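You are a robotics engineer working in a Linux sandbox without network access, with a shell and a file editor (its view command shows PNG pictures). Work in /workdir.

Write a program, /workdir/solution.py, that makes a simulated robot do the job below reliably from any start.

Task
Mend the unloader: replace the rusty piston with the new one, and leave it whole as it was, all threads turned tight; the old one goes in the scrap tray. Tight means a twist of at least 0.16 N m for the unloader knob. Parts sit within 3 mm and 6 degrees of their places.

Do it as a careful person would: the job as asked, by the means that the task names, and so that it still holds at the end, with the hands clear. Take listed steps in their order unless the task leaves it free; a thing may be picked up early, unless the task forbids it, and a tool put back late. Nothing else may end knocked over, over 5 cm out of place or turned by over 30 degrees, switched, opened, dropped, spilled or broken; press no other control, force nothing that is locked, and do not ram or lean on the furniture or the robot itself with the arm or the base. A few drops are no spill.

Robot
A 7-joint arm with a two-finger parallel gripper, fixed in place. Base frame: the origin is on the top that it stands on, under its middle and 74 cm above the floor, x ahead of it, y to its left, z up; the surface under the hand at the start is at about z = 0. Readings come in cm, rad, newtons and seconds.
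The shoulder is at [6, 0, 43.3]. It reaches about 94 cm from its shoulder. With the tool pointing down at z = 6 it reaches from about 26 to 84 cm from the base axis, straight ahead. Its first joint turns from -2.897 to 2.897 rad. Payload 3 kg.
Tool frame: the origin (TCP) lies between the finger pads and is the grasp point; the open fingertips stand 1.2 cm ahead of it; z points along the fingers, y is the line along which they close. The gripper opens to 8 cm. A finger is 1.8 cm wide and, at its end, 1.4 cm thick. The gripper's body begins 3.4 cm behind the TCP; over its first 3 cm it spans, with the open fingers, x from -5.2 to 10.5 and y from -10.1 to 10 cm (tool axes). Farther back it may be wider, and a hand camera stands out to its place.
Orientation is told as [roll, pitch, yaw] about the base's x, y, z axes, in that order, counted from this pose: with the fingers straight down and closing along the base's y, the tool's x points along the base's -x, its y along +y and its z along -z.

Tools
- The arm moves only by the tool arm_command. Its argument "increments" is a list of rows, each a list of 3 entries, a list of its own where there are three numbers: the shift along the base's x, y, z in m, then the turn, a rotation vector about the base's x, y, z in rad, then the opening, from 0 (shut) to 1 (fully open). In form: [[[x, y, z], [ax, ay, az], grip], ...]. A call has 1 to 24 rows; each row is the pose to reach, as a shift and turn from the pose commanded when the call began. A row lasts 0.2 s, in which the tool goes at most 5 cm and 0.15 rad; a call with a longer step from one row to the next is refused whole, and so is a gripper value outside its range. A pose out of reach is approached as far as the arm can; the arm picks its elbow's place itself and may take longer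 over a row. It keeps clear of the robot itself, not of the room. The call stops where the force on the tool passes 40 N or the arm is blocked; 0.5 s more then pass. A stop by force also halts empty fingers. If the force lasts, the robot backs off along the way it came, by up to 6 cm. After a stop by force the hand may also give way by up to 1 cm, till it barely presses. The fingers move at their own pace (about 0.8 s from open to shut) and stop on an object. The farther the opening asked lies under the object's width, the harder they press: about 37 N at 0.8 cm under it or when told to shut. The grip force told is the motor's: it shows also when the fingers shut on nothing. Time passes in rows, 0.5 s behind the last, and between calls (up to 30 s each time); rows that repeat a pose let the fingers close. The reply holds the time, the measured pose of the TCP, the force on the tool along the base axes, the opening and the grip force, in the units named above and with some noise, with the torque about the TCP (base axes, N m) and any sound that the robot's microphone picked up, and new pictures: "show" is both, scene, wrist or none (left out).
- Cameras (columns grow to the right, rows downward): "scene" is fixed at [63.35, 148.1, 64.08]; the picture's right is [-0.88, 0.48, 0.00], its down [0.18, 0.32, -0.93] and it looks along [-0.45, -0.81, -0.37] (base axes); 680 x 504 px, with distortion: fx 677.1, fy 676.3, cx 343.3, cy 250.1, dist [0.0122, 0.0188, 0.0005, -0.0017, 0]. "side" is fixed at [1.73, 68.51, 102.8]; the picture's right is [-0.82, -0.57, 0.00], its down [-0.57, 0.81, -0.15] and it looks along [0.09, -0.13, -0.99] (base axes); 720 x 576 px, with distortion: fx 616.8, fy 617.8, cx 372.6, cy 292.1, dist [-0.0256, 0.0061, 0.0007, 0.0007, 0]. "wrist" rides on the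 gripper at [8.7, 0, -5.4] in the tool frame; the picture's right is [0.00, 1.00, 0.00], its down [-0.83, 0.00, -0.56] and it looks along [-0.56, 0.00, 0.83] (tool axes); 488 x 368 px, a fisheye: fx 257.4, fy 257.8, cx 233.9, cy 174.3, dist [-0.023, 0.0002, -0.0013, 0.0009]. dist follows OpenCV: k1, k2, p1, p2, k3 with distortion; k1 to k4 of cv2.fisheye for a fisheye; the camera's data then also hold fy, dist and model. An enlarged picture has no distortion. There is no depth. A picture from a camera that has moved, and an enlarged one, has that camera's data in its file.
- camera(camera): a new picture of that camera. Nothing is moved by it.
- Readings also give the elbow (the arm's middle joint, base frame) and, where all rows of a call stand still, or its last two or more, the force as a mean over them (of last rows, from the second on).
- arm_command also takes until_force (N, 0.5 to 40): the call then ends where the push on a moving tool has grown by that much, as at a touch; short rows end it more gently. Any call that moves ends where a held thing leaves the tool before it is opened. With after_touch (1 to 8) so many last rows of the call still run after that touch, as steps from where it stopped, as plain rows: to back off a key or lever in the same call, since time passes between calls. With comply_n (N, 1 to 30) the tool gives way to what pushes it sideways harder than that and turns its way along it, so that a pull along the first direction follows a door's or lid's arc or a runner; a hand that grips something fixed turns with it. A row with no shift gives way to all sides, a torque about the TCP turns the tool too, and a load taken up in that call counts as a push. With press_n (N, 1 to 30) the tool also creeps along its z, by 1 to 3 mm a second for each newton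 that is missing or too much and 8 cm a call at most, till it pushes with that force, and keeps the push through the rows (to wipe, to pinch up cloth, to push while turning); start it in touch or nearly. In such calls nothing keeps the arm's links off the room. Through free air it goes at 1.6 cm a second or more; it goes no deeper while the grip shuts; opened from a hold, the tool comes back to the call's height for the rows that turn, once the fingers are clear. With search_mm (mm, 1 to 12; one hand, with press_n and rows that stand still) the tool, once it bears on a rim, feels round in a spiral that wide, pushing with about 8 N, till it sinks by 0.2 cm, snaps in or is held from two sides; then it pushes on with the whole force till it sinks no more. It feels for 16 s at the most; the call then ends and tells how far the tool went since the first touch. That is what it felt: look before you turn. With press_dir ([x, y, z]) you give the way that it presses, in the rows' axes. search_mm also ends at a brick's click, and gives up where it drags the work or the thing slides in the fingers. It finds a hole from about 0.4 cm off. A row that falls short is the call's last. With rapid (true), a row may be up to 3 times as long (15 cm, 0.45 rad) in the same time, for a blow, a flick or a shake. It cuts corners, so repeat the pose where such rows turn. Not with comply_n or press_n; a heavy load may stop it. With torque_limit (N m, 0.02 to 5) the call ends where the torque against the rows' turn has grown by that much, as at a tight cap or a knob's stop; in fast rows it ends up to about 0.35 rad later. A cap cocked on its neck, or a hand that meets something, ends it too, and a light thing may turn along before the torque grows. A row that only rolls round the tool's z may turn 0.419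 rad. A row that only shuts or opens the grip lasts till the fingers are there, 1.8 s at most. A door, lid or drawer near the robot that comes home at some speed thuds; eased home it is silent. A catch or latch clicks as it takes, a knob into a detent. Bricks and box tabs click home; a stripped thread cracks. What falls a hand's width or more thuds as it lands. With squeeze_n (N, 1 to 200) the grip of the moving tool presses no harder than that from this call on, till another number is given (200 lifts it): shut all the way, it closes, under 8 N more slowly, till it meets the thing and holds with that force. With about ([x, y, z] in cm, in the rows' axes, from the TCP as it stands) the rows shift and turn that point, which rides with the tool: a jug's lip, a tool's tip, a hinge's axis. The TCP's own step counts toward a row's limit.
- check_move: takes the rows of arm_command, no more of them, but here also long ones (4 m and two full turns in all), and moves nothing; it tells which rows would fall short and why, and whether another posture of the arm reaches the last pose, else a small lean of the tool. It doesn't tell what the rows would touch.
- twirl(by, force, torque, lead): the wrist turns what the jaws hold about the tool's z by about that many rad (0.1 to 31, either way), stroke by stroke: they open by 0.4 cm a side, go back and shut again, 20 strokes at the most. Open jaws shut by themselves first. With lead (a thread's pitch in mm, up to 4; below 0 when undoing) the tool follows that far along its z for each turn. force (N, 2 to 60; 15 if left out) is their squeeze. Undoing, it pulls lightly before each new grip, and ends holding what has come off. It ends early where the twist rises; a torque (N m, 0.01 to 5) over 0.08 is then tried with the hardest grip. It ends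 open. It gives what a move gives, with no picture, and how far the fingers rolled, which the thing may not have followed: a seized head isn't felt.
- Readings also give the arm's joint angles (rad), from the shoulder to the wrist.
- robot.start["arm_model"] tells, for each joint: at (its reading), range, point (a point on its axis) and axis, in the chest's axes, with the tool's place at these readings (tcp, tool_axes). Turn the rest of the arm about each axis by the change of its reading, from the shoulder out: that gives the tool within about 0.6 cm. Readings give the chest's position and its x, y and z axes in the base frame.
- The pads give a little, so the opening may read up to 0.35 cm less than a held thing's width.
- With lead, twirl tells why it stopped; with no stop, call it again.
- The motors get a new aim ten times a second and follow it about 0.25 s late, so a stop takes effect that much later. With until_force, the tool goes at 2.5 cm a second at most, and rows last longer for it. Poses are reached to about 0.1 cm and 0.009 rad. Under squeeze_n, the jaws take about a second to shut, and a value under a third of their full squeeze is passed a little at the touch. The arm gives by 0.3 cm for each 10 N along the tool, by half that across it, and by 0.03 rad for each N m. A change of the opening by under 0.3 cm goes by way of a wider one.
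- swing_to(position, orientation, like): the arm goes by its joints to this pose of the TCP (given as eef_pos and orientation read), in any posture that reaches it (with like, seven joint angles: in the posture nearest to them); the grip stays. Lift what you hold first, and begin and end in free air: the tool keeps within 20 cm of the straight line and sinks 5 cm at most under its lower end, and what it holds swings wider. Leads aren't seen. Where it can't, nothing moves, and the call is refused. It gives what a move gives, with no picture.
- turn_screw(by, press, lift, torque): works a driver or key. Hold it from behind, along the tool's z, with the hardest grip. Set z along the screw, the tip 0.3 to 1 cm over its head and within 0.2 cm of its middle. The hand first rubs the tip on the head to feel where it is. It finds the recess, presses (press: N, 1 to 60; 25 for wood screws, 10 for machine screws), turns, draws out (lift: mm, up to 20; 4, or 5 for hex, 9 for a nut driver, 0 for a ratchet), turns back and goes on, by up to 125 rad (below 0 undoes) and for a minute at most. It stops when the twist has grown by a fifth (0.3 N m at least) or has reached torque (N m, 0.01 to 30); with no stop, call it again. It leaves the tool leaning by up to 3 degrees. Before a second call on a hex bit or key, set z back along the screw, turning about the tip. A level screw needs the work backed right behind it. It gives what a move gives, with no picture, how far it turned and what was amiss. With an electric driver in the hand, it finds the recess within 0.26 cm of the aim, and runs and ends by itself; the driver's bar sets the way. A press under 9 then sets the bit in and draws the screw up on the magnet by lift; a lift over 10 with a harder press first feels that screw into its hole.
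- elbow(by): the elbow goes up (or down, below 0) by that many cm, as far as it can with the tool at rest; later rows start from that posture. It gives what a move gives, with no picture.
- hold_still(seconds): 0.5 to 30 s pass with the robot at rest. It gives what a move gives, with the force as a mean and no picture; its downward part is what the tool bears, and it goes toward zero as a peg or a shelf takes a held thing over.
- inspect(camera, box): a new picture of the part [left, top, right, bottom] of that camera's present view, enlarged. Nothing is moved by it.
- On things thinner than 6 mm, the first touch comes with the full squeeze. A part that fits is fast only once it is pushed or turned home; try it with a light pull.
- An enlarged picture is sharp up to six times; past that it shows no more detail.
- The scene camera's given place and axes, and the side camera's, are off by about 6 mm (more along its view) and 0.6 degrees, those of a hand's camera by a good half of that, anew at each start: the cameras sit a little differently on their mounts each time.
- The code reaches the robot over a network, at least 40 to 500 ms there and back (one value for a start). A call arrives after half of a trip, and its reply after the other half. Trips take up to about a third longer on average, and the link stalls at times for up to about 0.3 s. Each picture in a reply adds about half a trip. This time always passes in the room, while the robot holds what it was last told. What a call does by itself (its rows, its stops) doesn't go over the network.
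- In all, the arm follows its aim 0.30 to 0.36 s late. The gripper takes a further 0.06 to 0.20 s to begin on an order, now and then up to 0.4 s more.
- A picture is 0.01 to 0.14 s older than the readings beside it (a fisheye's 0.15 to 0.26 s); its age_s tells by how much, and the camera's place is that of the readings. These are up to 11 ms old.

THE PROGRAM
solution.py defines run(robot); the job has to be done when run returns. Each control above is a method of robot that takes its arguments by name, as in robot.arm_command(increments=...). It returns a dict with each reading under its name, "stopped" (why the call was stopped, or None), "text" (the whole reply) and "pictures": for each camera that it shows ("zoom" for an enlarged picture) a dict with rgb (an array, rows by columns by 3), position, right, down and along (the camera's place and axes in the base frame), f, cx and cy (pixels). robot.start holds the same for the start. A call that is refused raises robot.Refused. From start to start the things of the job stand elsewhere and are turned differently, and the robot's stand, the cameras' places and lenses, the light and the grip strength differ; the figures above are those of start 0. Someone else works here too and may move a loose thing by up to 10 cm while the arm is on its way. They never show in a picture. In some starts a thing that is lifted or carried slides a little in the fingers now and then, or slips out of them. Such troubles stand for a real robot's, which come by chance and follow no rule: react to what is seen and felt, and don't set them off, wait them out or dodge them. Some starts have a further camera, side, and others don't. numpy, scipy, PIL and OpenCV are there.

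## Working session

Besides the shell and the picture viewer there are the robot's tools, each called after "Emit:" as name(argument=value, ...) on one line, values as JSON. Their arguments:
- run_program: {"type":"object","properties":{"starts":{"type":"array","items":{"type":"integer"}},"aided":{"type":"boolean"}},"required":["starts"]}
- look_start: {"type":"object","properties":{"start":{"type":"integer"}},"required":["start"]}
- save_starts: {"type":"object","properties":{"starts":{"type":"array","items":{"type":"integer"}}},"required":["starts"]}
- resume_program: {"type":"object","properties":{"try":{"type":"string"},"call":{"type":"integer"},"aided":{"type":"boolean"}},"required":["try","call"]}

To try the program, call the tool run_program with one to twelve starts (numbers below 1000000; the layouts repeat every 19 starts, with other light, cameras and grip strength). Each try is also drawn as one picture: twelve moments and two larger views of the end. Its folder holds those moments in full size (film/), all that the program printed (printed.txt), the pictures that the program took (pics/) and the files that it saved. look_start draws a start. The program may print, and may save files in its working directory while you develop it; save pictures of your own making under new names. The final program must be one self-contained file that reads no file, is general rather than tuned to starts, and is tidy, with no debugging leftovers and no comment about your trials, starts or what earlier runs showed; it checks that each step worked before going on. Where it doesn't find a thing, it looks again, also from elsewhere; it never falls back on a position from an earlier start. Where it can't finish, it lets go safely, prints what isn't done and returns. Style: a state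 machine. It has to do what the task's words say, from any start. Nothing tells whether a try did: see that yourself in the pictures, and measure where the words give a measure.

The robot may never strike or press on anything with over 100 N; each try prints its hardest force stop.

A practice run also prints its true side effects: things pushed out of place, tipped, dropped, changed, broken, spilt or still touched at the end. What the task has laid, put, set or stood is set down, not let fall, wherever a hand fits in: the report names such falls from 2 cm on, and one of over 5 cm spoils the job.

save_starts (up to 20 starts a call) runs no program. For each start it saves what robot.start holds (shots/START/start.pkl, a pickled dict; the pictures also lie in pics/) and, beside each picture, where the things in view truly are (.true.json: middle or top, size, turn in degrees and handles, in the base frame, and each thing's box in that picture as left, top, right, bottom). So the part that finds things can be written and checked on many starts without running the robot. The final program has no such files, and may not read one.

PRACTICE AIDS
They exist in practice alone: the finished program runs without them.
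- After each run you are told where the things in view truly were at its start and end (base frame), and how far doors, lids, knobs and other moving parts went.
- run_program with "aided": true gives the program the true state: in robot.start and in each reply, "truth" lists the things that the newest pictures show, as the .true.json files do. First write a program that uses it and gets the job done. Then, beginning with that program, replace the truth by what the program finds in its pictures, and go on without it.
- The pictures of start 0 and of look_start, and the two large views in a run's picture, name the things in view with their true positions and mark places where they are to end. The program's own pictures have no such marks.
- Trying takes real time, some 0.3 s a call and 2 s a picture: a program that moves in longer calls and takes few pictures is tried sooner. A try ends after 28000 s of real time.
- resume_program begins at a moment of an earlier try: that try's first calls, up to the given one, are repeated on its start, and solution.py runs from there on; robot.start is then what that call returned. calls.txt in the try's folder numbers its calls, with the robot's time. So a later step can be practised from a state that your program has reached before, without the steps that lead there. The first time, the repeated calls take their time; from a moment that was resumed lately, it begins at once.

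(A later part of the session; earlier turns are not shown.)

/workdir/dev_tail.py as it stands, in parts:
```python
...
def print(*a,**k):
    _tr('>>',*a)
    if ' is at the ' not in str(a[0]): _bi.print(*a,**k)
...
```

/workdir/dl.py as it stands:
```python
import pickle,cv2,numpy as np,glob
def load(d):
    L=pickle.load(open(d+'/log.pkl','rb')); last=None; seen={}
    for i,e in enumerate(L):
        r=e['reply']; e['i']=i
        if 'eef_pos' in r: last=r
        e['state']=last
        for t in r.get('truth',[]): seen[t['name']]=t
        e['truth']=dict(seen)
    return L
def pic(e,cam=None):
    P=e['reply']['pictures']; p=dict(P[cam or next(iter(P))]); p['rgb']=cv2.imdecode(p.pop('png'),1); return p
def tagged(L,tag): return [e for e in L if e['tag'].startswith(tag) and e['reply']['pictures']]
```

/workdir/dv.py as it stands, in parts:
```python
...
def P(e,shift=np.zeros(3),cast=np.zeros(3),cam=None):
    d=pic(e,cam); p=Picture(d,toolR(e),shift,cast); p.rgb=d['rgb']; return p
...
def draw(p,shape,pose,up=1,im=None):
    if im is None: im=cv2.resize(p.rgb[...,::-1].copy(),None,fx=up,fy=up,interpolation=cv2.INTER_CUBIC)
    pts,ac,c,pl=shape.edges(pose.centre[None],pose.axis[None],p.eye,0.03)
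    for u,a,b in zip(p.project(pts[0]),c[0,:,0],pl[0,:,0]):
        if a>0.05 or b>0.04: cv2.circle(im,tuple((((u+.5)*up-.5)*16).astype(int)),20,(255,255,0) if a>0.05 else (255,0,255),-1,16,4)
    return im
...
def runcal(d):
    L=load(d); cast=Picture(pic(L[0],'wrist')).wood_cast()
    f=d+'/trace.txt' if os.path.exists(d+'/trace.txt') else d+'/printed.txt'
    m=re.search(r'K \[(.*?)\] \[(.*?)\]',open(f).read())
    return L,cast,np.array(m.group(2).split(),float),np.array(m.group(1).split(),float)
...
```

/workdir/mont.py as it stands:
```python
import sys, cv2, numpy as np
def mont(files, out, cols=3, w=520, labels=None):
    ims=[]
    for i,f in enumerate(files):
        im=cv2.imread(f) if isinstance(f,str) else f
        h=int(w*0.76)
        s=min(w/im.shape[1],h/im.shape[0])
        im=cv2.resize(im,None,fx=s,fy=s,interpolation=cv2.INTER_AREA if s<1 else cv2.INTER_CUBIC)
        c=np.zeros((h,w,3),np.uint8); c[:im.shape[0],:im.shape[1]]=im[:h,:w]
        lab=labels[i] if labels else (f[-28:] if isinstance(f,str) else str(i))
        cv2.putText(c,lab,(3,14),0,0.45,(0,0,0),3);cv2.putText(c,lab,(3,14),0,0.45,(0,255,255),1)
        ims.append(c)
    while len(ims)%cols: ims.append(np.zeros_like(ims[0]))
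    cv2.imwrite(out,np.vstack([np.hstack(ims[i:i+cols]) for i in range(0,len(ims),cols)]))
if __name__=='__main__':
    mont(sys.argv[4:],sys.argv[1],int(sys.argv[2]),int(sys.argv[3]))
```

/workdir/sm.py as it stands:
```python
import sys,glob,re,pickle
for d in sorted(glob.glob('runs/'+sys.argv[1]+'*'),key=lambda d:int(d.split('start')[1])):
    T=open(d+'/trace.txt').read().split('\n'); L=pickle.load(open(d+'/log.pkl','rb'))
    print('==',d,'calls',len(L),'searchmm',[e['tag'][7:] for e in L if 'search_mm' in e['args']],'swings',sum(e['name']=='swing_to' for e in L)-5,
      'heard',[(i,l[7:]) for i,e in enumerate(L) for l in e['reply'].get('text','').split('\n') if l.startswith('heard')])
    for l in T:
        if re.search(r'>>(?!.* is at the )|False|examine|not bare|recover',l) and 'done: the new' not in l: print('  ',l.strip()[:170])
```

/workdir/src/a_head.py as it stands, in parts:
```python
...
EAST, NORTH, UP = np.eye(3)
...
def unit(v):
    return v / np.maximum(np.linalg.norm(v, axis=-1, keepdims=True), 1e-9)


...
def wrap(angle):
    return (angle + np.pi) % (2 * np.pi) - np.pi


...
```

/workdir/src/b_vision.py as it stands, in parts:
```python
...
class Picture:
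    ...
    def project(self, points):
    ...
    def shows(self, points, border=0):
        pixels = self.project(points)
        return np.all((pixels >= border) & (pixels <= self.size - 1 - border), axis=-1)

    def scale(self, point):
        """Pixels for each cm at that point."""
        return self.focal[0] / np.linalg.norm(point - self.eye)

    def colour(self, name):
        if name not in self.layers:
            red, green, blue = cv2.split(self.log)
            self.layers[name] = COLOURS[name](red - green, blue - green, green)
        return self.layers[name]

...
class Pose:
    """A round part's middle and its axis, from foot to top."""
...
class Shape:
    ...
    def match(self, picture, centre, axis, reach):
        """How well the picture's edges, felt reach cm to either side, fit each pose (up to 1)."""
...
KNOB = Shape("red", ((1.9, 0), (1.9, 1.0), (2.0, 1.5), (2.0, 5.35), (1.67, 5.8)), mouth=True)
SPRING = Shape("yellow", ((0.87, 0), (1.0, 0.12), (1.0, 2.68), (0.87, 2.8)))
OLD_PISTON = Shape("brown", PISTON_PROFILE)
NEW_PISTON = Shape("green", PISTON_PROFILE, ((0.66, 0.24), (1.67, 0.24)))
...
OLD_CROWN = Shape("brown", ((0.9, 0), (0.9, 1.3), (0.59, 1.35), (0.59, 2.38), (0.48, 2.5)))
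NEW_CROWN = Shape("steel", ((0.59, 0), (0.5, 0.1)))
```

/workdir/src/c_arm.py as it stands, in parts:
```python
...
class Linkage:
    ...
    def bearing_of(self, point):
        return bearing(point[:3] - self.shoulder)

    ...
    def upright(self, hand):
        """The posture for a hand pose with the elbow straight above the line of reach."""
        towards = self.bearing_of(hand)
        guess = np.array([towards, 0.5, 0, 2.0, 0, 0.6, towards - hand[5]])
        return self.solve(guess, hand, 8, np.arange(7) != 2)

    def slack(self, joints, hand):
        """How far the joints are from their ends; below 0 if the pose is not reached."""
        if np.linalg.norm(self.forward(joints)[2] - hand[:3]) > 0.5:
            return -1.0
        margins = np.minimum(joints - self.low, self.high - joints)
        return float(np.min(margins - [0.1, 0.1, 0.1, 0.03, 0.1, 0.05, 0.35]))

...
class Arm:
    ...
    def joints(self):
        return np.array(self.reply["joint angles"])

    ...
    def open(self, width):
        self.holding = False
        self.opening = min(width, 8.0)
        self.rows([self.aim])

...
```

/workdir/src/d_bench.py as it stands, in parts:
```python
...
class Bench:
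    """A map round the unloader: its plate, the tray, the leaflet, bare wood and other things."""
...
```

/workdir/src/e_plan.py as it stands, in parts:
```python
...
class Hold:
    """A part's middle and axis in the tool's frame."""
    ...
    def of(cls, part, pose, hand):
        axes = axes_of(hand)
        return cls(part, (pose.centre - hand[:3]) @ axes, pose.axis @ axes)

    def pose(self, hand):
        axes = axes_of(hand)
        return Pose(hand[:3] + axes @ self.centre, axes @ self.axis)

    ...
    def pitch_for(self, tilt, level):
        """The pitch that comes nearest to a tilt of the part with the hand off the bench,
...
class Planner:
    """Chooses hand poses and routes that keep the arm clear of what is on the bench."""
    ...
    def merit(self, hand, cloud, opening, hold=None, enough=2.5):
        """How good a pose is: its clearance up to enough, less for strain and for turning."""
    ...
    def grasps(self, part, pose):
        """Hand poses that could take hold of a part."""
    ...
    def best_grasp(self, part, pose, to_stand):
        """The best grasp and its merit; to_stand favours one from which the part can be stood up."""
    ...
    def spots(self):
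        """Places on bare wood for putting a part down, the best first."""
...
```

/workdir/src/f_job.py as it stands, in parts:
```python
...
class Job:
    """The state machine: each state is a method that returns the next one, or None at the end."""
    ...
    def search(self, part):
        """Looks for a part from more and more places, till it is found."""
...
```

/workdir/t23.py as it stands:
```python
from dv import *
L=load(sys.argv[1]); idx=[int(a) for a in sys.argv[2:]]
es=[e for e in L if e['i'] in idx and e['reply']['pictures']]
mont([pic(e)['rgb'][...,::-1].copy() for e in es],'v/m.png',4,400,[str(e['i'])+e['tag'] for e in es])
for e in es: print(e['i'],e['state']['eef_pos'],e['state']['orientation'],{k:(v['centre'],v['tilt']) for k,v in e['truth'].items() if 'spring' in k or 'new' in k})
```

```bash
cd /workdir && python sm.py 018 | cut -c1-150 | grep -v "confirm False" | tail -n +151; sed -n '/155 t226/,/193 t292/p' runs/018_start0/trace.txt | cut -c1-250; python t23.py runs/018_start0 $(seq 156 192) > /dev/null
```

```text
   >> the knob took a twist of 0.42 N m
== runs/018_start12 calls 491 searchmm ['new piston'] swings 0 heard []
   >> the knob has slid by 0.4 cm and 0.08 rad in the fingers
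   >> put_on_bench: the part left the fingers
   [152 t294] recover spring
   163 examine True [54.02 19.68  1.03] ax[0.08 1.   0.02] s0.69 | true [54.0, 19.7, 1.0] tilt 90 yaw 175.0
   187 examine True [54.13 23.85  1.  ] ax[1.   0.02 0.01] s0.70 | true [54.1, 23.9, 1.0] tilt 90 yaw 91.0
   >> INJECT put_on_bench spring at [54.22 21.16  9.27] row 10 of 22
   >> put_on_bench: the part left the fingers
   [199 t400] recover spring
   210 examine True [54.16 23.73  1.08] ax[-1.   -0.03  0.02] s0.68 | true [54.2, 23.8, 1.0] tilt 90 yaw 91.0
   >> the knob has slid by 1.9 cm and 0.03 rad in the fingers
   >> INJECT insert knob at [37.96 27.92 15.64] row 2 of 12
   >> insert: the part left the fingers
   [308 t628] recover knob
   319 examine True [42.03 30.93  2.1 ] ax[0.82 0.57 0.03] s0.66 | true [42.0, 31.0, 2.1] tilt 90 yaw -55.0
   >> the knob took a twist of 0.59 N m
== runs/018_start21 calls 401 searchmm [] swings 0 heard [(155, 'thud')]
   >> INJECT put_on_bench knob at [ 27.96 -45.08  11.6 ] row 7 of 10
   >> put_on_bench: the part left the fingers
   [136 t218] recover knob
   >> INJECT put_on_bench spring at [ 11.93 -59.1    9.15] row 6 of 9
   >> put_on_bench: the part left the fingers
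   [156 t257] recover spring
   167 examine True [  9.06 -52.14   1.11] ax[-0.34  0.94  0.02] s0.72 | true [9.1, -52.1, 1.0] tilt 90 yaw 20.0
   194 examine True [ 11.59 -59.33   1.09] ax[-0.45  0.89  0.01] s0.70 | true [11.6, -59.3, 1.0] tilt 90 yaw 27.0
   >> the knob took a twist of 0.45 N m
== runs/018_start22 calls 578 searchmm ['new piston'] swings 0 heard []
   >> INJECT insert new piston at [ 10.93 -44.95  14.18] row 9 of 11
   >> insert: the part left the fingers
   [185 t290] recover new piston
   200 examine True [ 21.34 -51.45   0.83] ax[ 0.92 -0.4  -0.01] s0.70 | true [21.4, -51.5, 0.9] tilt 90 yaw -114.0
   248 examine True [ 27.59 -51.21   1.04] ax[-1.   -0.03  0.  ] s0.73 | true [27.6, -51.2, 1.0] tilt 90 yaw 92.0
   >> INJECT put_on_bench spring at [ 27.39 -51.21   6.42] row 0 of 15
   >> put_on_bench: the part left the fingers
   [258 t421] recover spring
   269 examine True [ 27.59 -51.24   1.03] ax[1.   0.04 0.02] s0.71 | true [27.6, -51.3, 1.0] tilt 90 yaw 92.0
   296 examine True [ 22.82 -50.8    0.96] ax[0.89 0.45 0.02] s0.71 | true [22.9, -50.8, 1.0] tilt 90 yaw 116.0
   321 examine True [ 22.99 -50.95   0.95] ax[0.9  0.44 0.02] s0.72 | true [23.0, -51.0, 1.0] tilt 90 yaw 116.0
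   347 examine True [ 22.89 -50.75   0.96] ax[0.89 0.46 0.02] s0.72 | true [22.9, -50.8, 1.0] tilt 90 yaw 117.0
   >> pick_up: the spring is not between the fingers
   [356 t588] recover spring
   367 examine True [ 18.68 -54.6    0.99] ax[0.57 0.82 0.02] s0.68 | true [18.7, -54.7, 1.0] tilt 90 yaw -35.0
   393 examine True [  1.7  -56.08   0.98] ax[-0.69  0.72  0.01] s0.70 | true [1.7, -56.1, 1.0] tilt 90 yaw -136.0
   >> the knob took a twist of 0.42 N m
[155 t226] recover spring
[158 t232] locate spring
      159 sightings []
      162 sightings ['[15.18 51.89  1.8 ] ax[0.77 0.64 0.  ] s0.48']
      162 confirm False [15.18 51.89  1.8 ] ax[0.77 0.64 0.  ] s0.48 | true [22.5, 69.0, 1.0] tilt 90 yaw 154.0
      169 examine False [15.18 51.89  1.8 ] ax[0.77 0.64 0.  ] s0.48 | true [22.5, 69.0, 1.0] tilt 90 yaw 154.0
      172 sightings ['[15.17 52.09  1.8 ] ax[-0.74 -0.67  0.  ] s0.51']
      172 confirm False [15.17 52.09  1.8 ] ax[-0.74 -0.67  0.  ] s0.51 | true [22.5, 69.0, 1.0] tilt 90 yaw 154.0
      179 examine False [15.17 52.09  1.8 ] ax[-0.74 -0.67  0.  ] s0.51 | true [22.5, 69.0, 1.0] tilt 90 yaw 154.0
      185 sightings ['[15.94 52.23  1.8 ] ax[-0.53 -0.85  0.  ] s0.44', '[34.37 73.42  1.  ] ax[-0.57  0.82  0.  ] s0.43', '[38.35 77.48  1.  ] ax[-0.6  0.8  0. ] s0.48']
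      185 confirm False [38.35 77.48  1.  ] ax[-0.6  0.8  0. ] s0.48 | true [22.5, 69.0, 1.0] tilt 90 yaw 154.0
      191 examine True [39.18 77.76  0.82] ax[-0.75 -0.44  0.5 ] s0.34 | true [22.5, 69.0, 1.0] tilt 90 yaw 154.0
[192 t290] pick_up spring
>> pick_up: no free way there
[193 t292] recover spring
```

View /workdir/v/m.png

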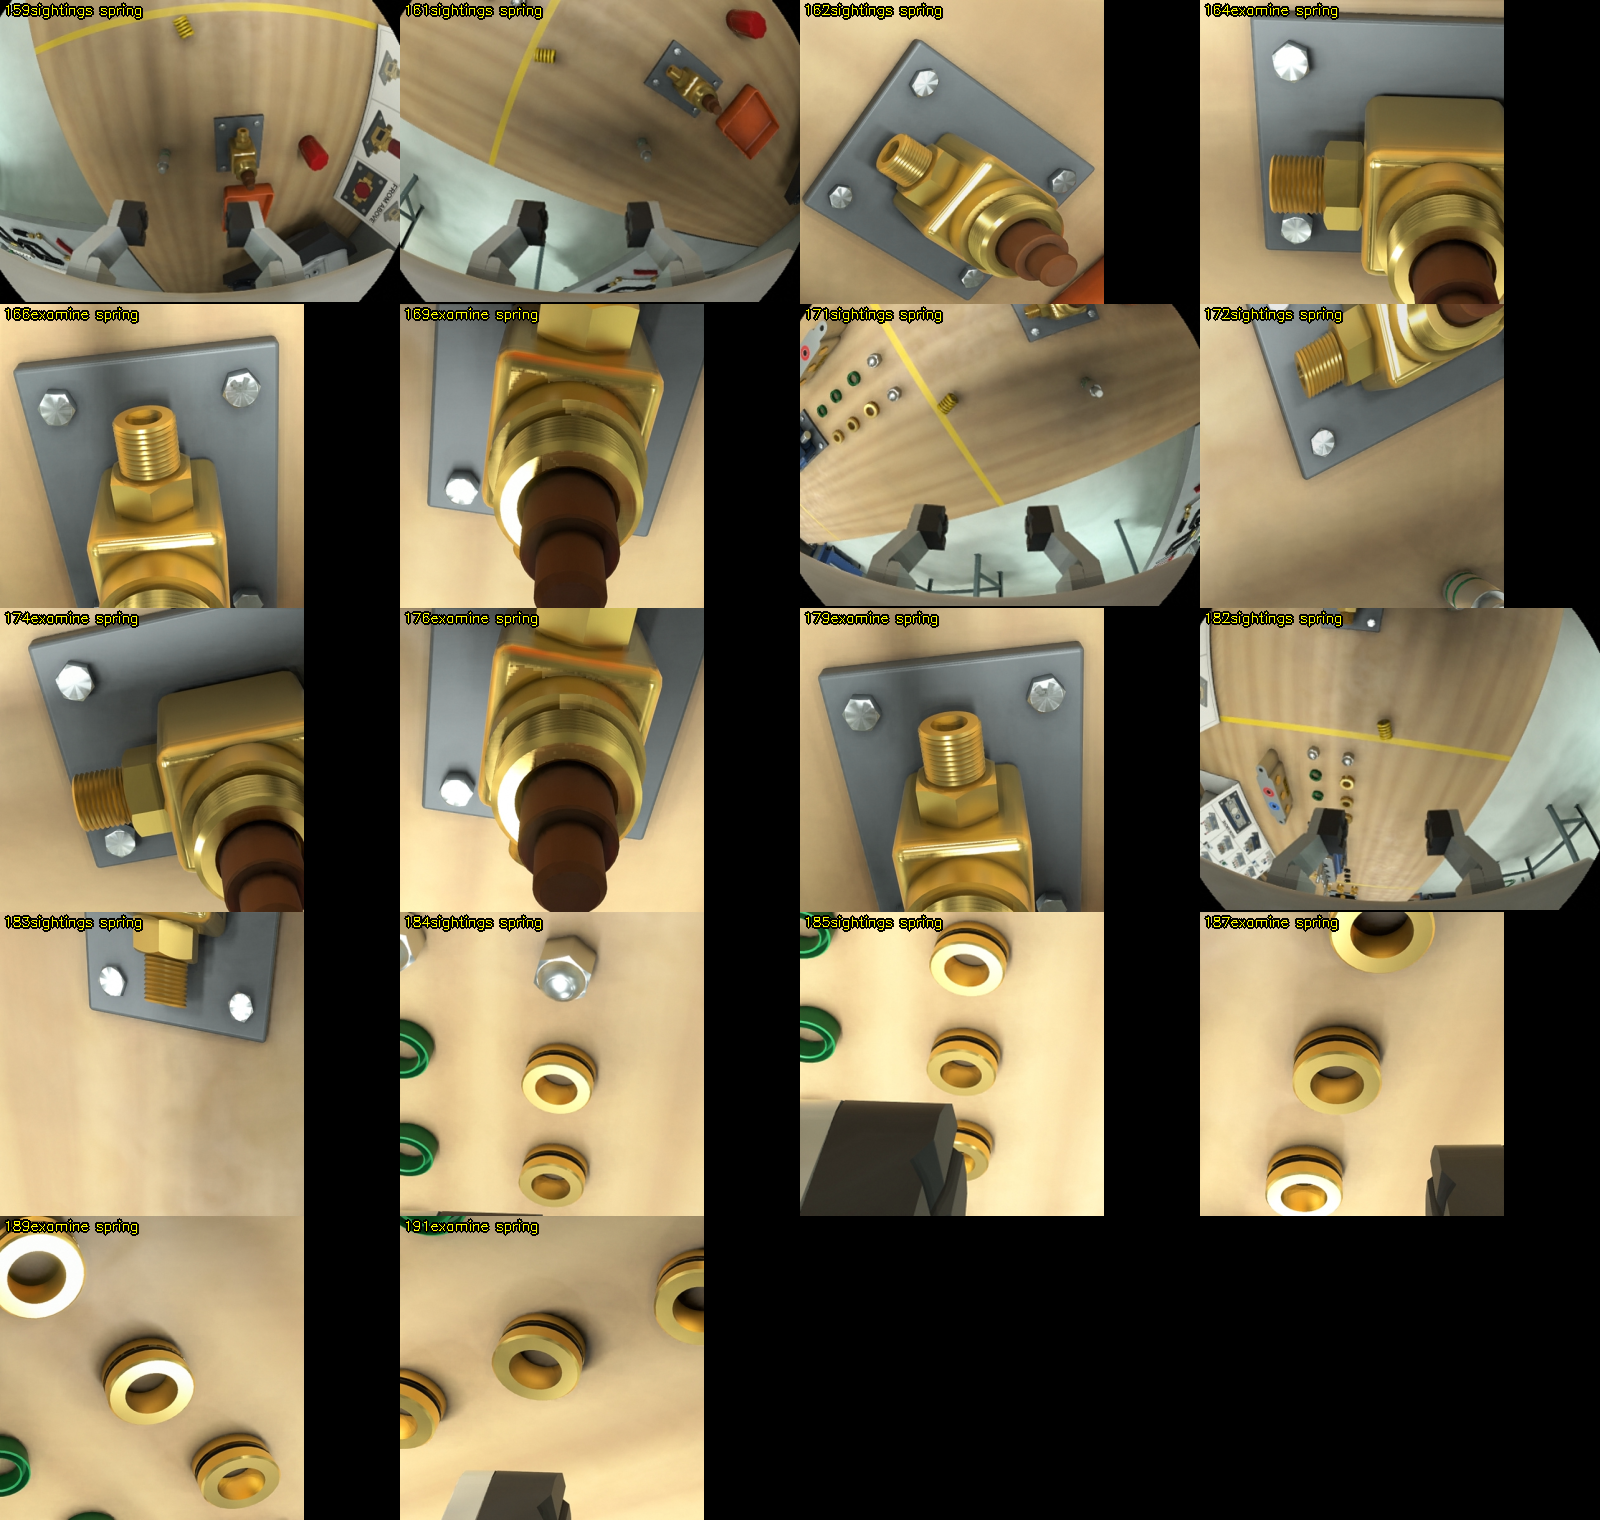

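```bash
cd /workdir && cat > t27.py <<'E'
from dv import *
# colour of spring / line / brass in wide wrist pictures
out={'spring':[],'line':[],'brass':[]}
for d in sorted(glob.glob('runs/018*'))+['runs/017_start2']:
    L,cast,shift,axis=runcal(d)
    row={k:[] for k in out}
    for e in L:
        if e['name']!='camera' or not e['tag'].startswith('sightings spring'): continue
        p=P(e,shift,cast); R,G,B=cv2.split(p.log); r,b=R-G,B-G
        y=p.colour('yellow')>0.4
        sp=np.zeros(y.shape,np.uint8)
        t=e['truth'].get('unloader spring')
        if t and p.shows(np.array(t['centre'])):
            c=np.array(t['centre']); u=p.project(c); cv2.circle(sp,tuple(int(a) for a in u),int(0.9*p.scale(c)),1,-1)
            row['spring'].append(np.c_[r[sp>0],b[sp>0],G[sp>0]])
            cv2.circle(sp,tuple(int(a) for a in u),int(2.5*p.scale(c)),1,-1)
        br=np.zeros(y.shape,np.uint8); c=axis+4*UP; cv2.circle(br,tuple(int(a) for a in p.project(c)),int(6*p.scale(c)),1,-1)
        m=y&(br>0)&(sp==0); row['brass'].append(np.c_[r[m],b[m],G[m]])
        m=y&(br==0)&(sp==0); row['line'].append(np.c_[r[m],b[m],G[m]])
    if row['spring']:
        print(d)
        for k,v in row.items():
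            v=np.vstack(v); print('  ',k,len(v),'r',np.percentile(v[:,0],[10,50,90]),'b',np.percentile(v[:,1],[2,10,25,50,90]),'G',np.percentile(v[:,2],[10,50,90]))
E
python t27.py; sed -n '/258 t421/,/pick_up rusty/p' runs/018_start22/trace.txt | grep -v "sightings\|confirm False" | cut -c1-170 | head -70
```

```text
runs/018_start0
   spring 5553 r [0.17 0.19 0.23] b [-1.74 -1.54 -1.37 -1.2  -0.92] G [4.45 4.75 4.98]
   line 167454 r [0.14 0.15 0.26] b [-1.25 -1.12 -1.02 -0.88 -0.65] G [4.42 5.05 5.26]
   brass 16358 r [0.19 0.26 0.33] b [-1.11 -1.   -0.9  -0.78 -0.64] G [4.02 4.42 4.65]
runs/018_start12
   spring 447 r [0.16 0.19 0.24] b [-1.8  -1.61 -1.44 -1.24 -0.95] G [4.3  4.59 4.86]
   line 9391 r [0.13 0.14 0.17] b [-1.22 -1.06 -0.96 -0.83 -0.67] G [4.7  5.04 5.22]
   brass 2574 r [0.18 0.24 0.3 ] b [-1.14 -0.96 -0.86 -0.77 -0.65] G [3.82 4.2  4.47]
runs/018_start2
   spring 149 r [0.15 0.18 0.23] b [-1.66 -1.55 -1.41 -1.22 -0.92] G [4.28 4.54 4.73]
   line 4980 r [0.12 0.14 0.24] b [-1.24 -1.09 -1.   -0.86 -0.65] G [4.36 5.01 5.19]
   brass 1956 r [0.16 0.2  0.27] b [-0.95 -0.86 -0.77 -0.69 -0.63] G [4.06 4.29 4.53]
runs/018_start21
   spring 298 r [0.17 0.2  0.23] b [-1.78 -1.64 -1.43 -1.23 -0.97] G [4.48 4.67 4.85]
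   line 5907 r [0.12 0.15 0.26] b [-1.18 -1.08 -0.98 -0.8  -0.65] G [4.26 5.09 5.24]
   brass 2680 r [0.18 0.23 0.29] b [-1.02 -0.94 -0.84 -0.74 -0.64] G [3.79 4.17 4.41]
runs/018_start22
   spring 1043 r [0.17 0.2  0.22] b [-1.93 -1.7  -1.49 -1.29 -1.02] G [4.71 4.9  5.08]
   line 11800 r [0.13 0.16 0.17] b [-1.11 -1.04 -0.98 -0.86 -0.66] G [5.03 5.21 5.34]
   brass 5770 r [0.18 0.22 0.28] b [-0.94 -0.84 -0.77 -0.7  -0.63] G [4.28 4.65 4.9 ]
runs/018_start3
   spring 499 r [0.14 0.18 0.48] b [-1.61 -1.42 -1.19 -0.92 -0.39] G [3.27 4.35 5.08]
   line 4099 r [0.13 0.14 0.24] b [-1.13 -1.03 -0.95 -0.84 -0.65] G [4.42 5.12 5.2 ]
   brass 1234 r [0.16 0.21 0.28] b [-0.9  -0.84 -0.75 -0.67 -0.62] G [4.02 4.46 4.72]
runs/018_start4
   spring 644 r [0.18 0.22 0.25] b [-1.85 -1.67 -1.45 -1.27 -0.98] G [4.09 4.54 4.82]
   line 7605 r [0.16 0.17 0.27] b [-1.21 -1.07 -0.97 -0.82 -0.64] G [4.44 5.05 5.17]
   brass 4211 r [0.18 0.26 0.33] b [-1.12 -0.99 -0.89 -0.77 -0.64] G [3.98 4.35 4.61]
runs/018_start6
   spring 1538 r [0.17 0.2  0.23] b [-1.76 -1.53 -1.36 -1.19 -0.9 ] G [4.37 4.68 4.95]
   line 30573 r [0.12 0.15 0.24] b [-1.23 -1.07 -0.96 -0.83 -0.65] G [4.62 5.14 5.32]
   brass 7223 r [0.17 0.23 0.3 ] b [-0.98 -0.9  -0.81 -0.72 -0.63] G [4.23 4.51 4.8 ]
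runs/018_start8
   spring 149 r [0.17 0.21 0.25] b [-1.84 -1.6  -1.33 -1.05 -0.75] G [4.2  4.64 5.07]
   line 2626 r [0.12 0.15 0.18] b [-1.17 -1.08 -0.98 -0.83 -0.66] G [4.85 5.24 5.35]
   brass 1327 r [0.18 0.25 0.32] b [-1.05 -0.95 -0.85 -0.75 -0.64] G [4.05 4.4  4.65]
runs/017_start2
   spring 935 r [0.16 0.19 0.23] b [-1.62 -1.49 -1.32 -1.13 -0.88] G [4.06 4.29 4.55]
   line 17514 r [0.12 0.14 0.24] b [-1.21 -1.09 -0.99 -0.85 -0.66] G [4.22 4.94 5.1 ]
   brass 7335 r [0.17 0.23 0.3 ] b [-1.03 -0.91 -0.81 -0.73 -0.63] G [3.68 4.2  4.54]
[258 t421] recover spring
[261 t428] locate spring
      269 examine True [ 27.59 -51.24   1.03] ax[1.   0.04 0.02] s0.71 | true [27.6, -51.3, 1.0] tilt 90 yaw 92.0
[270 t442] pick_up spring
[279 t460] lift spring
      hold [0.27 0.   0.41] [-1.    0.   -0.02] | true (array([0.25, 0.  , 0.36]), 90)
[281 t462] put_on_bench spring
      hold [0.27 0.   0.41] [-1.    0.   -0.02] | true (array([0.27, 0.  , 0.38]), 91)
[288 t475] locate spring
      296 examine True [ 22.82 -50.8    0.96] ax[0.89 0.45 0.02] s0.71 | true [22.9, -50.8, 1.0] tilt 90 yaw 116.0
[297 t489] pick_up spring
[304 t504] lift spring
      hold [0.21 0.   0.4 ] [-1.    0.   -0.02] | true (array([0.2 , 0.04, 0.37]), 90)
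[306 t506] put_on_bench spring
      hold [0.21 0.   0.4 ] [-1.    0.   -0.02] | true (array([ 0.18, -0.02,  0.29]), 91)
[313 t517] locate spring
      321 examine True [ 22.99 -50.95   0.95] ax[0.9  0.44 0.02] s0.72 | true [23.0, -51.0, 1.0] tilt 90 yaw 116.0
[322 t531] pick_up spring
[330 t547] lift spring
      hold [0.22 0.   0.4 ] [-1.   -0.   -0.01] | true (array([0.27, 0.06, 0.37]), 90)
[332 t549] put_on_bench spring
      hold [0.22 0.   0.4 ] [-1.   -0.   -0.01] | true (array([ 0.21, -0.01,  0.36]), 91)
[339 t560] locate spring
      347 examine True [ 22.89 -50.75   0.96] ax[0.89 0.46 0.02] s0.72 | true [22.9, -50.8, 1.0] tilt 90 yaw 117.0
[348 t574] pick_up spring
>> pick_up: the spring is not between the fingers
[356 t588] recover spring
[359 t596] locate spring
      367 examine True [ 18.68 -54.6    0.99] ax[0.57 0.82 0.02] s0.68 | true [18.7, -54.7, 1.0] tilt 90 yaw -35.0
[368 t609] pick_up spring
[376 t624] lift spring
      hold [-0.06  0.    0.43] [ 0.    1.   -0.02] | true (array([-0.06,  0.  ,  0.43]), 90)
[378 t626] put_on_bench spring
      hold [-0.06  0.    0.43] [ 0.    1.   -0.02] | true (array([-0.01, -0.02,  0.4 ]), 90)
[385 t641] locate spring
      393 examine True [  1.7  -56.08   0.98] ax[-0.69  0.72  0.01] s0.70 | true [1.7, -56.1, 1.0] tilt 90 yaw -136.0
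[394 t653] pick_up spring
[400 t666] lift spring
      hold [0.15 0.   0.73] [ 0.88  0.   -0.47] | true (array([ 0.13, -0.02,  0.69]), 90)
[402 t668] put_on_bench spring
      hold [0.15 0.   0.73] [ 0.88  0.   -0.47] | true (array([ 0.09, -0.09,  0.66]), 16)
[409 t680] locate spring
      410 confirm True [ 23.28 -51.22   1.4 ] ax[0. 0. 1.] s0.80 | true [23.3, -51.3, 1.4] tilt 0 yaw 151.0
[411 t683] pick_up spring
[418 t695] lift spring
      hold [-0.    0.    0.48] [-0. -0. -1.] | true (array([-0.04, -0.  ,  0.44]), 0)
[420 t697] insert spring
      hold [-0.    0.    0.48] [-0. -0. -1.] | true (array([ 0.01, -0.02,  0.48]), 0)
[427 t709] locate spring
      427 confirm True [ 10.94 -44.95  10.64] ax[0. 0. 1.] s0.78 | true [11.0, -45.0, 10.6] tilt 0 yaw 151.0
>> the spring is at the unloader
[428 t709] locate knob
      429 confirm True [ -1.   -44.87   2.9 ] ax[0. 0. 1.] s0.63 | true [-1.0, -44.9, 2.9] tilt 0 yaw -125.0
[430 t712] pick_up knob
[436 t722] lift knob
      hold [-0.    0.    1.43] [-0.  0. -1.] | true (array([-0.06, -0.06,  1.4 ]), 0)
[438 t724] insert knob
      hold [-0.    0.    1.43] [-0.  0. -1.] | true (array([-0.04,  0.03,  1.4 ]), 0)
[446 t740] locate knob
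      446 confirm True [ 10.94 -44.95  10.28] ax[0. 0. 1.] s0.42 | true [11.0, -45.0, 10.3] tilt 0 yaw -125.0
>> the knob is at the unloader
[447 t740] tighten
>> the knob took a twist of 0.42 N m
[576 t942] check_knob
[577 t942] finish
>> done: the new piston is in, the knob is tight and the rusty piston is in the tray
```

```bash
cd /workdir && cat dl.py && cat >> dv.py <<'E'
class Fake: 
    Refused=KeyError
def mkjob(d):
    L,cast,shift,axis=runcal(d)
    r=Fake(); r.start=dict(L[0]['reply']); r.start['pictures']={c:pic(L[0],c) for c in L[0]['reply']['pictures']}
    job=Job(r); job.arm.cast,job.arm.shift,job.axis=cast,shift,axis
    wide=[P(e,shift,cast) for e in L if e['name']=='camera' and e['tag'].startswith('survey')]
    job.bench=Bench(axis,wide); job.planner=Planner(job.arm,job.bench,job.parts)
    return job,L
def setstate(job,L,i):
    e=L[i]; job.arm.reply=e['state']; job.arm.aim=np.r_[e['state']['eef_pos'],e['state']['orientation']]
    u=job.arm.linkage.bearing_of(job.arm.aim)-job.arm.joints[6]; job.arm.aim[5]=u+wrap(job.arm.aim[5]-u)
    T={}
    for x in L[:i+1]: T.update(x['truth'])
    for p,n in zip(job.parts,('unloader knob','unloader spring','rusty piston','new piston')):
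        if n in T: p.pose=Pose(np.array(T[n]['centre'],float))
E
cat > t28.py <<'E'
from dv import *
job,L=mkjob('runs/018_start22'); setstate(job,L,321)
pl=job.planner; s=job.spring
print([(p.name,p.pose.centre) for p in job.parts]); print(pl.spots())
s.pose=Pose(np.array([22.99,-50.95,0.95]),unit(np.array([0.9,0.44,0.02])))
cloud=pl.cloud(without=s)
for sign in (1,-1):
  s.pose.axis=s.pose.axis*sign
  for h in pl.grasps(s,s.pose):
    ho=Hold.of(s,s.pose,h); m=ho.pitch_for(0,0)[1]
    if m<0.4: print(h,'miss %.2f'%m,'merit %.2f'%pl.merit(h,cloud,ho.opening,enough=1.0), 'slack %.2f'%pl.linkage.slack(pl.linkage.upright(h),h))
  print(pl.best_grasp(s,s.pose,True))
E
python t28.py
```

```text
import pickle,cv2,numpy as np,glob
def load(d):
    L=pickle.load(open(d+'/log.pkl','rb')); last=None; seen={}
    for i,e in enumerate(L):
        r=e['reply']; e['i']=i
        if 'eef_pos' in r: last=r
        e['state']=last
        for t in r.get('truth',[]): seen[t['name']]=t
        e['truth']=dict(seen)
    return L
def pic(e,cam=None):
    P=e['reply']['pictures']; p=dict(P[cam or next(iter(P))]); p['rgb']=cv2.imdecode(p.pop('png'),1); return p
def tagged(L,tag): return [e for e in L if e['tag'].startswith(tag) and e['reply']['pictures']]
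[('knob', array([ -1. , -44.9,   2.9])), ('spring', array([ 23., -51.,   1.])), ('rusty piston', array([  9. , -28.5,   2.9])), ('new piston', array([ 11. , -45. ,   7.9]))]
[array([ 10.94, -58.95,   0.  ]), array([ 22.94, -36.95,   0.  ]), array([  0.94, -56.95,   0.  ]), array([ 22.94, -30.95,   0.  ]), array([ 28.94, -40.95,   0.  ]), array([ 28.94, -34.95,   0.  ]), array([ 16.94, -58.95,   0.  ]), array([ 32.94, -44.95,   0.  ]), array([ -3.06, -34.95,   0.  ]), array([ 26.94, -26.95,   0.  ])]
[ 23.17 -50.86   1.62   0.     0.64   0.45] miss 0.40 merit 0.91 slack 0.74
[ 23.17 -50.86   1.62   0.     0.72   0.45] miss 0.32 merit 0.91 slack 0.73
[ 23.17 -50.86   1.6    0.    -0.48  -2.69] miss 0.27 merit -20.00 slack -0.81
[ 23.17 -50.86   1.58   0.    -0.4   -2.69] miss 0.35 merit -20.00 slack -0.73
(np.float64(0.7201280725179031), array([ 23.17, -50.86,   1.32,   0.  ,   0.  ,   0.45]))
[ 22.81 -51.04   1.62   0.     0.72  -2.69] miss 0.36 merit -5.09 slack 0.69
[ 22.81 -51.04   1.6    0.    -0.48   0.45] miss 0.31 merit -0.15 slack 0.72
[ 22.81 -51.04   1.58   0.    -0.4    0.45] miss 0.37 merit 0.65 slack 0.76
(np.float64(0.7201280725179031), array([ 22.81, -51.04,   1.32,   0.  ,   0.  ,   0.45]))
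```

```bash
cd /workdir && cat > t29.py <<'E'
import glob,re,sys,collections,numpy as np
S=collections.defaultdict(list)
for f in [f for n in sys.argv[1:] for f in glob.glob('runs/%s*/trace.txt'%n)]:
    part=None; ax=None
    for l in open(f):
        m=re.match(r'\[\d+ t\d+\] \w+ (.*)',l)
        if m: part=m.group(1).strip()
        m=re.search(r'K \[(.*?)\]',l)
        if m: ax=np.array(m.group(1).split(),float)
        m=re.search(r'(confirm|examine) True \[(.*?)\] ax\[(.*?)\] s([\d.]+)',l)
        if m:
            c=np.array(m.group(2).split(),float); a=np.array(m.group(3).split(),float)
            S[(m.group(1),part,'seat' if np.linalg.norm((c-ax)[:2])<1 else 'bench' if abs(a[2])>.9 else 'lying')].append(float(m.group(4)))
for k in sorted(S): print(k,len(S[k]),sorted(S[k])[:8],np.median(S[k]))
E
python t29.py 014 017 018
```

```text
('confirm', 'knob', 'bench') 41 [0.51, 0.51, 0.53, 0.53, 0.53, 0.53, 0.53, 0.54] 0.57
('confirm', 'knob', 'seat') 41 [0.42, 0.47, 0.48, 0.5, 0.52, 0.53, 0.54, 0.54] 0.57
('confirm', 'new piston', 'bench') 43 [0.52, 0.52, 0.53, 0.54, 0.55, 0.55, 0.55, 0.56] 0.59
('confirm', 'new piston', 'seat') 19 [0.52, 0.53, 0.56, 0.58, 0.6, 0.6, 0.62, 0.65] 0.65
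('confirm', 'rusty piston', 'bench') 20 [0.55, 0.57, 0.58, 0.59, 0.59, 0.6, 0.6, 0.6] 0.61
('confirm', 'rusty piston', 'seat') 21 [0.4, 0.46, 0.46, 0.47, 0.48, 0.5, 0.5, 0.5] 0.51
('confirm', 'spring', 'bench') 42 [0.71, 0.72, 0.72, 0.73, 0.73, 0.74, 0.74, 0.75] 0.78
('confirm', 'spring', 'seat') 42 [0.4, 0.42, 0.46, 0.49, 0.49, 0.52, 0.56, 0.59] 0.72
('examine', 'knob', 'bench') 1 [0.59] 0.59
('examine', 'knob', 'lying') 3 [0.66, 0.66, 0.69] 0.66
('examine', 'new piston', 'lying') 2 [0.68, 0.7] 0.69
('examine', 'spring', 'bench') 1 [0.67] 0.67
('examine', 'spring', 'lying') 44 [0.34, 0.34, 0.35, 0.35, 0.39, 0.39, 0.4, 0.4] 0.695
```

```bash
cd /workdir && cat > t30.py <<'E'
from dv import *
ims=[];lab=[]
for d in [f for n in sys.argv[1:] for f in sorted(glob.glob('runs/%s*'%n))]:
    L=None
    for l in open(d+'/trace.txt'):
        m=re.search(r'(\d+) confirm True \[(.*?)\] ax\[(.*?)\] s([\d.]+)',l)
        if m and float(m.group(4))<0.495:
            if L is None: L,cast,shift,axis=runcal(d)
            e=L[int(m.group(1))]; p=P(e,shift,cast); c=np.array(m.group(2).split(),float)
            n=e['tag'][8:]; sh,cr={'knob':(KNOB,KNOB),'spring':(SPRING,SPRING),'rusty piston':(OLD_PISTON,OLD_CROWN),'new piston':(NEW_PISTON,NEW_CROWN)}[n]
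            ims.append(draw(p,cr,Pose(c+(sh.length-cr.length)/2*UP))); lab.append(d[5:]+' %s %s'%(m.group(1),m.group(4)))
mont(ims,'v/m.png',5,320,lab)
E
python t30.py 014 017 018
```

```text
Traceback (most recent call last):
  File "/workdir/t30.py", line 5, in <module>
    for l in open(d+'/trace.txt'):
             ~~~~^^^^^^^^^^^^^^^^
FileNotFoundError: [Errno 2] No such file or directory: 'runs/014_start0/trace.txt'
```

View /workdir/v/m.png

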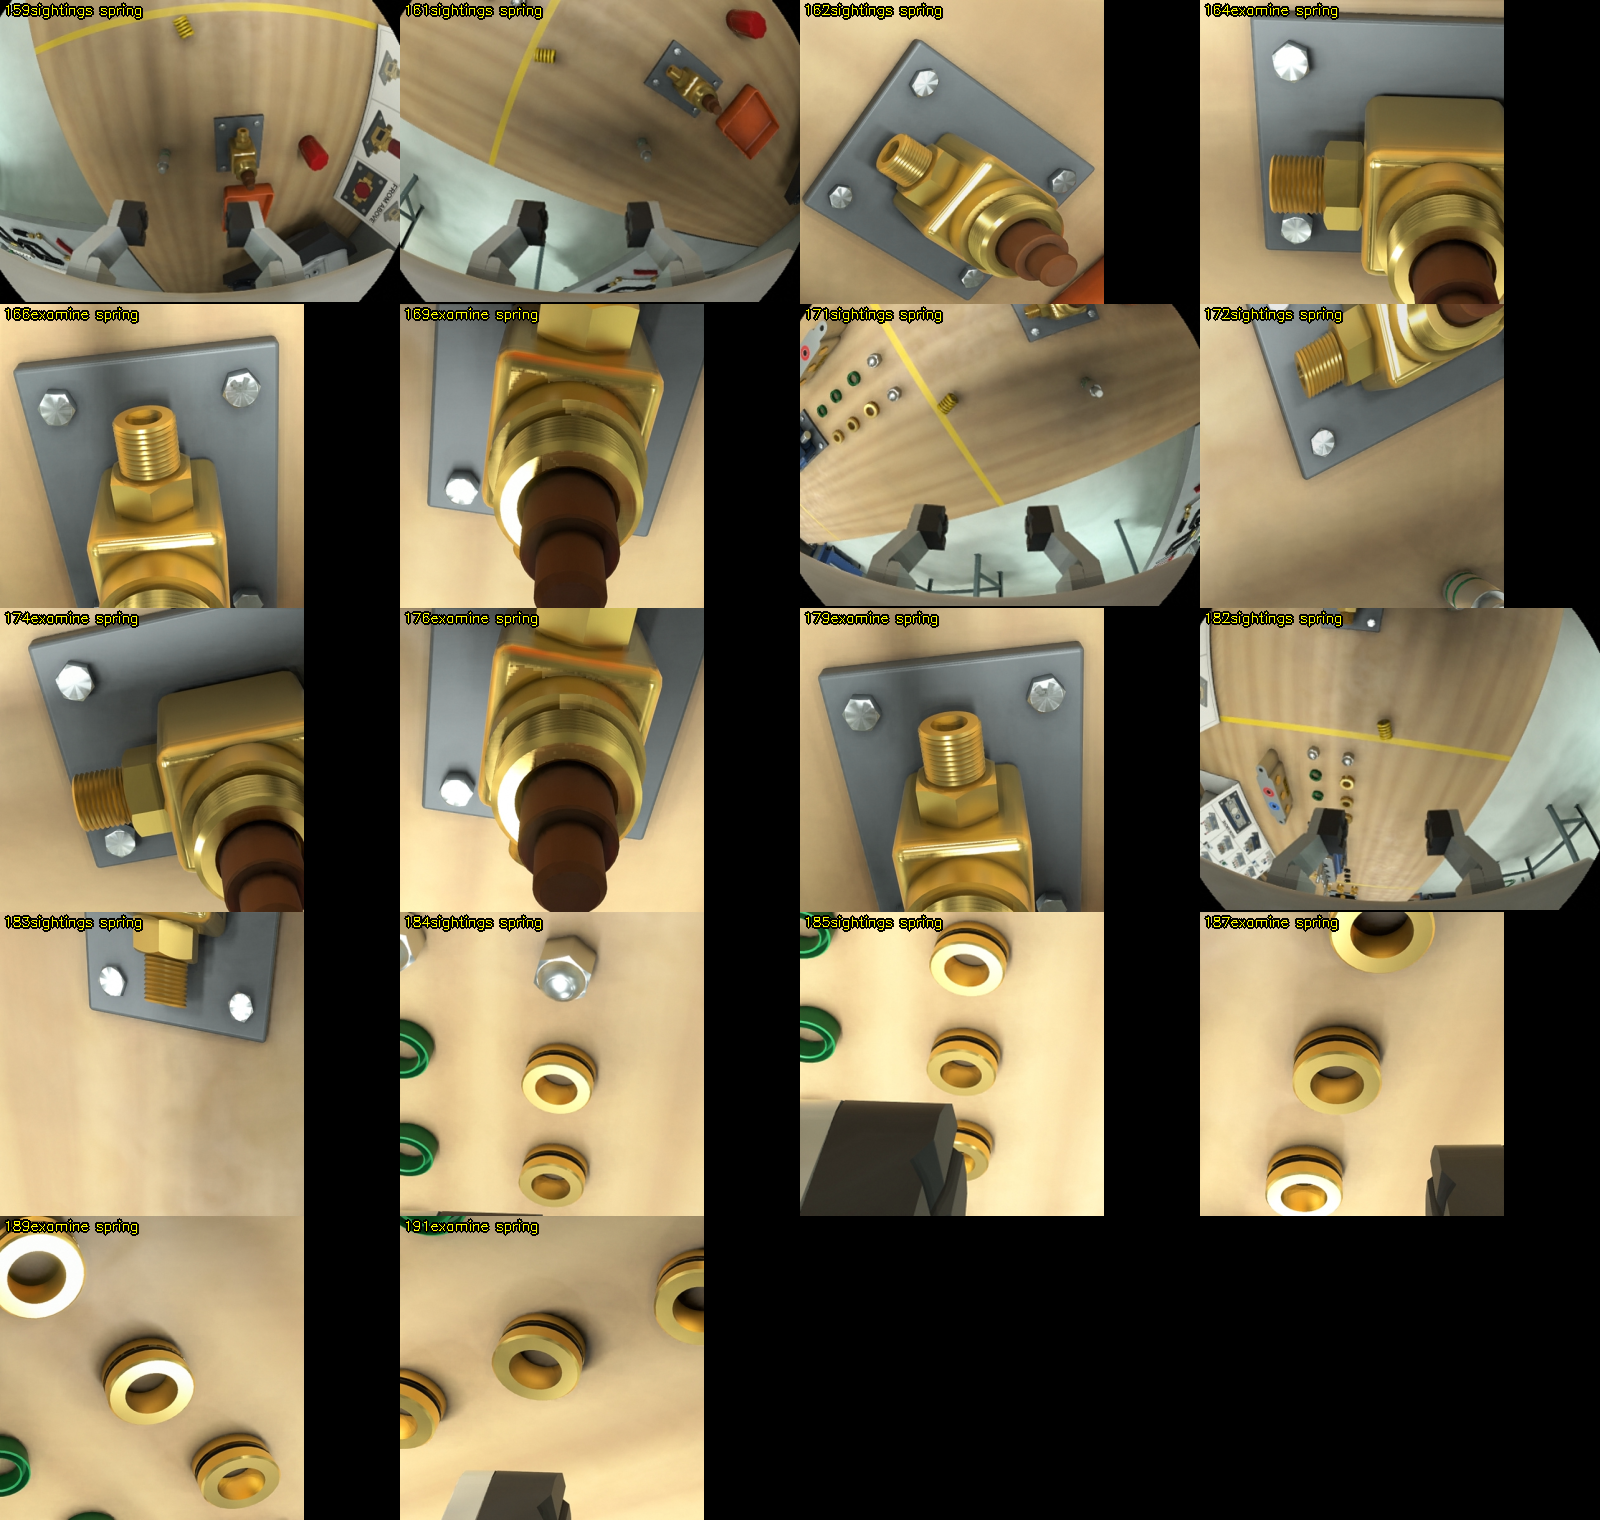

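```bash
cd /workdir && python t30.py 017 018 && echo ok
```

```text
ok
```

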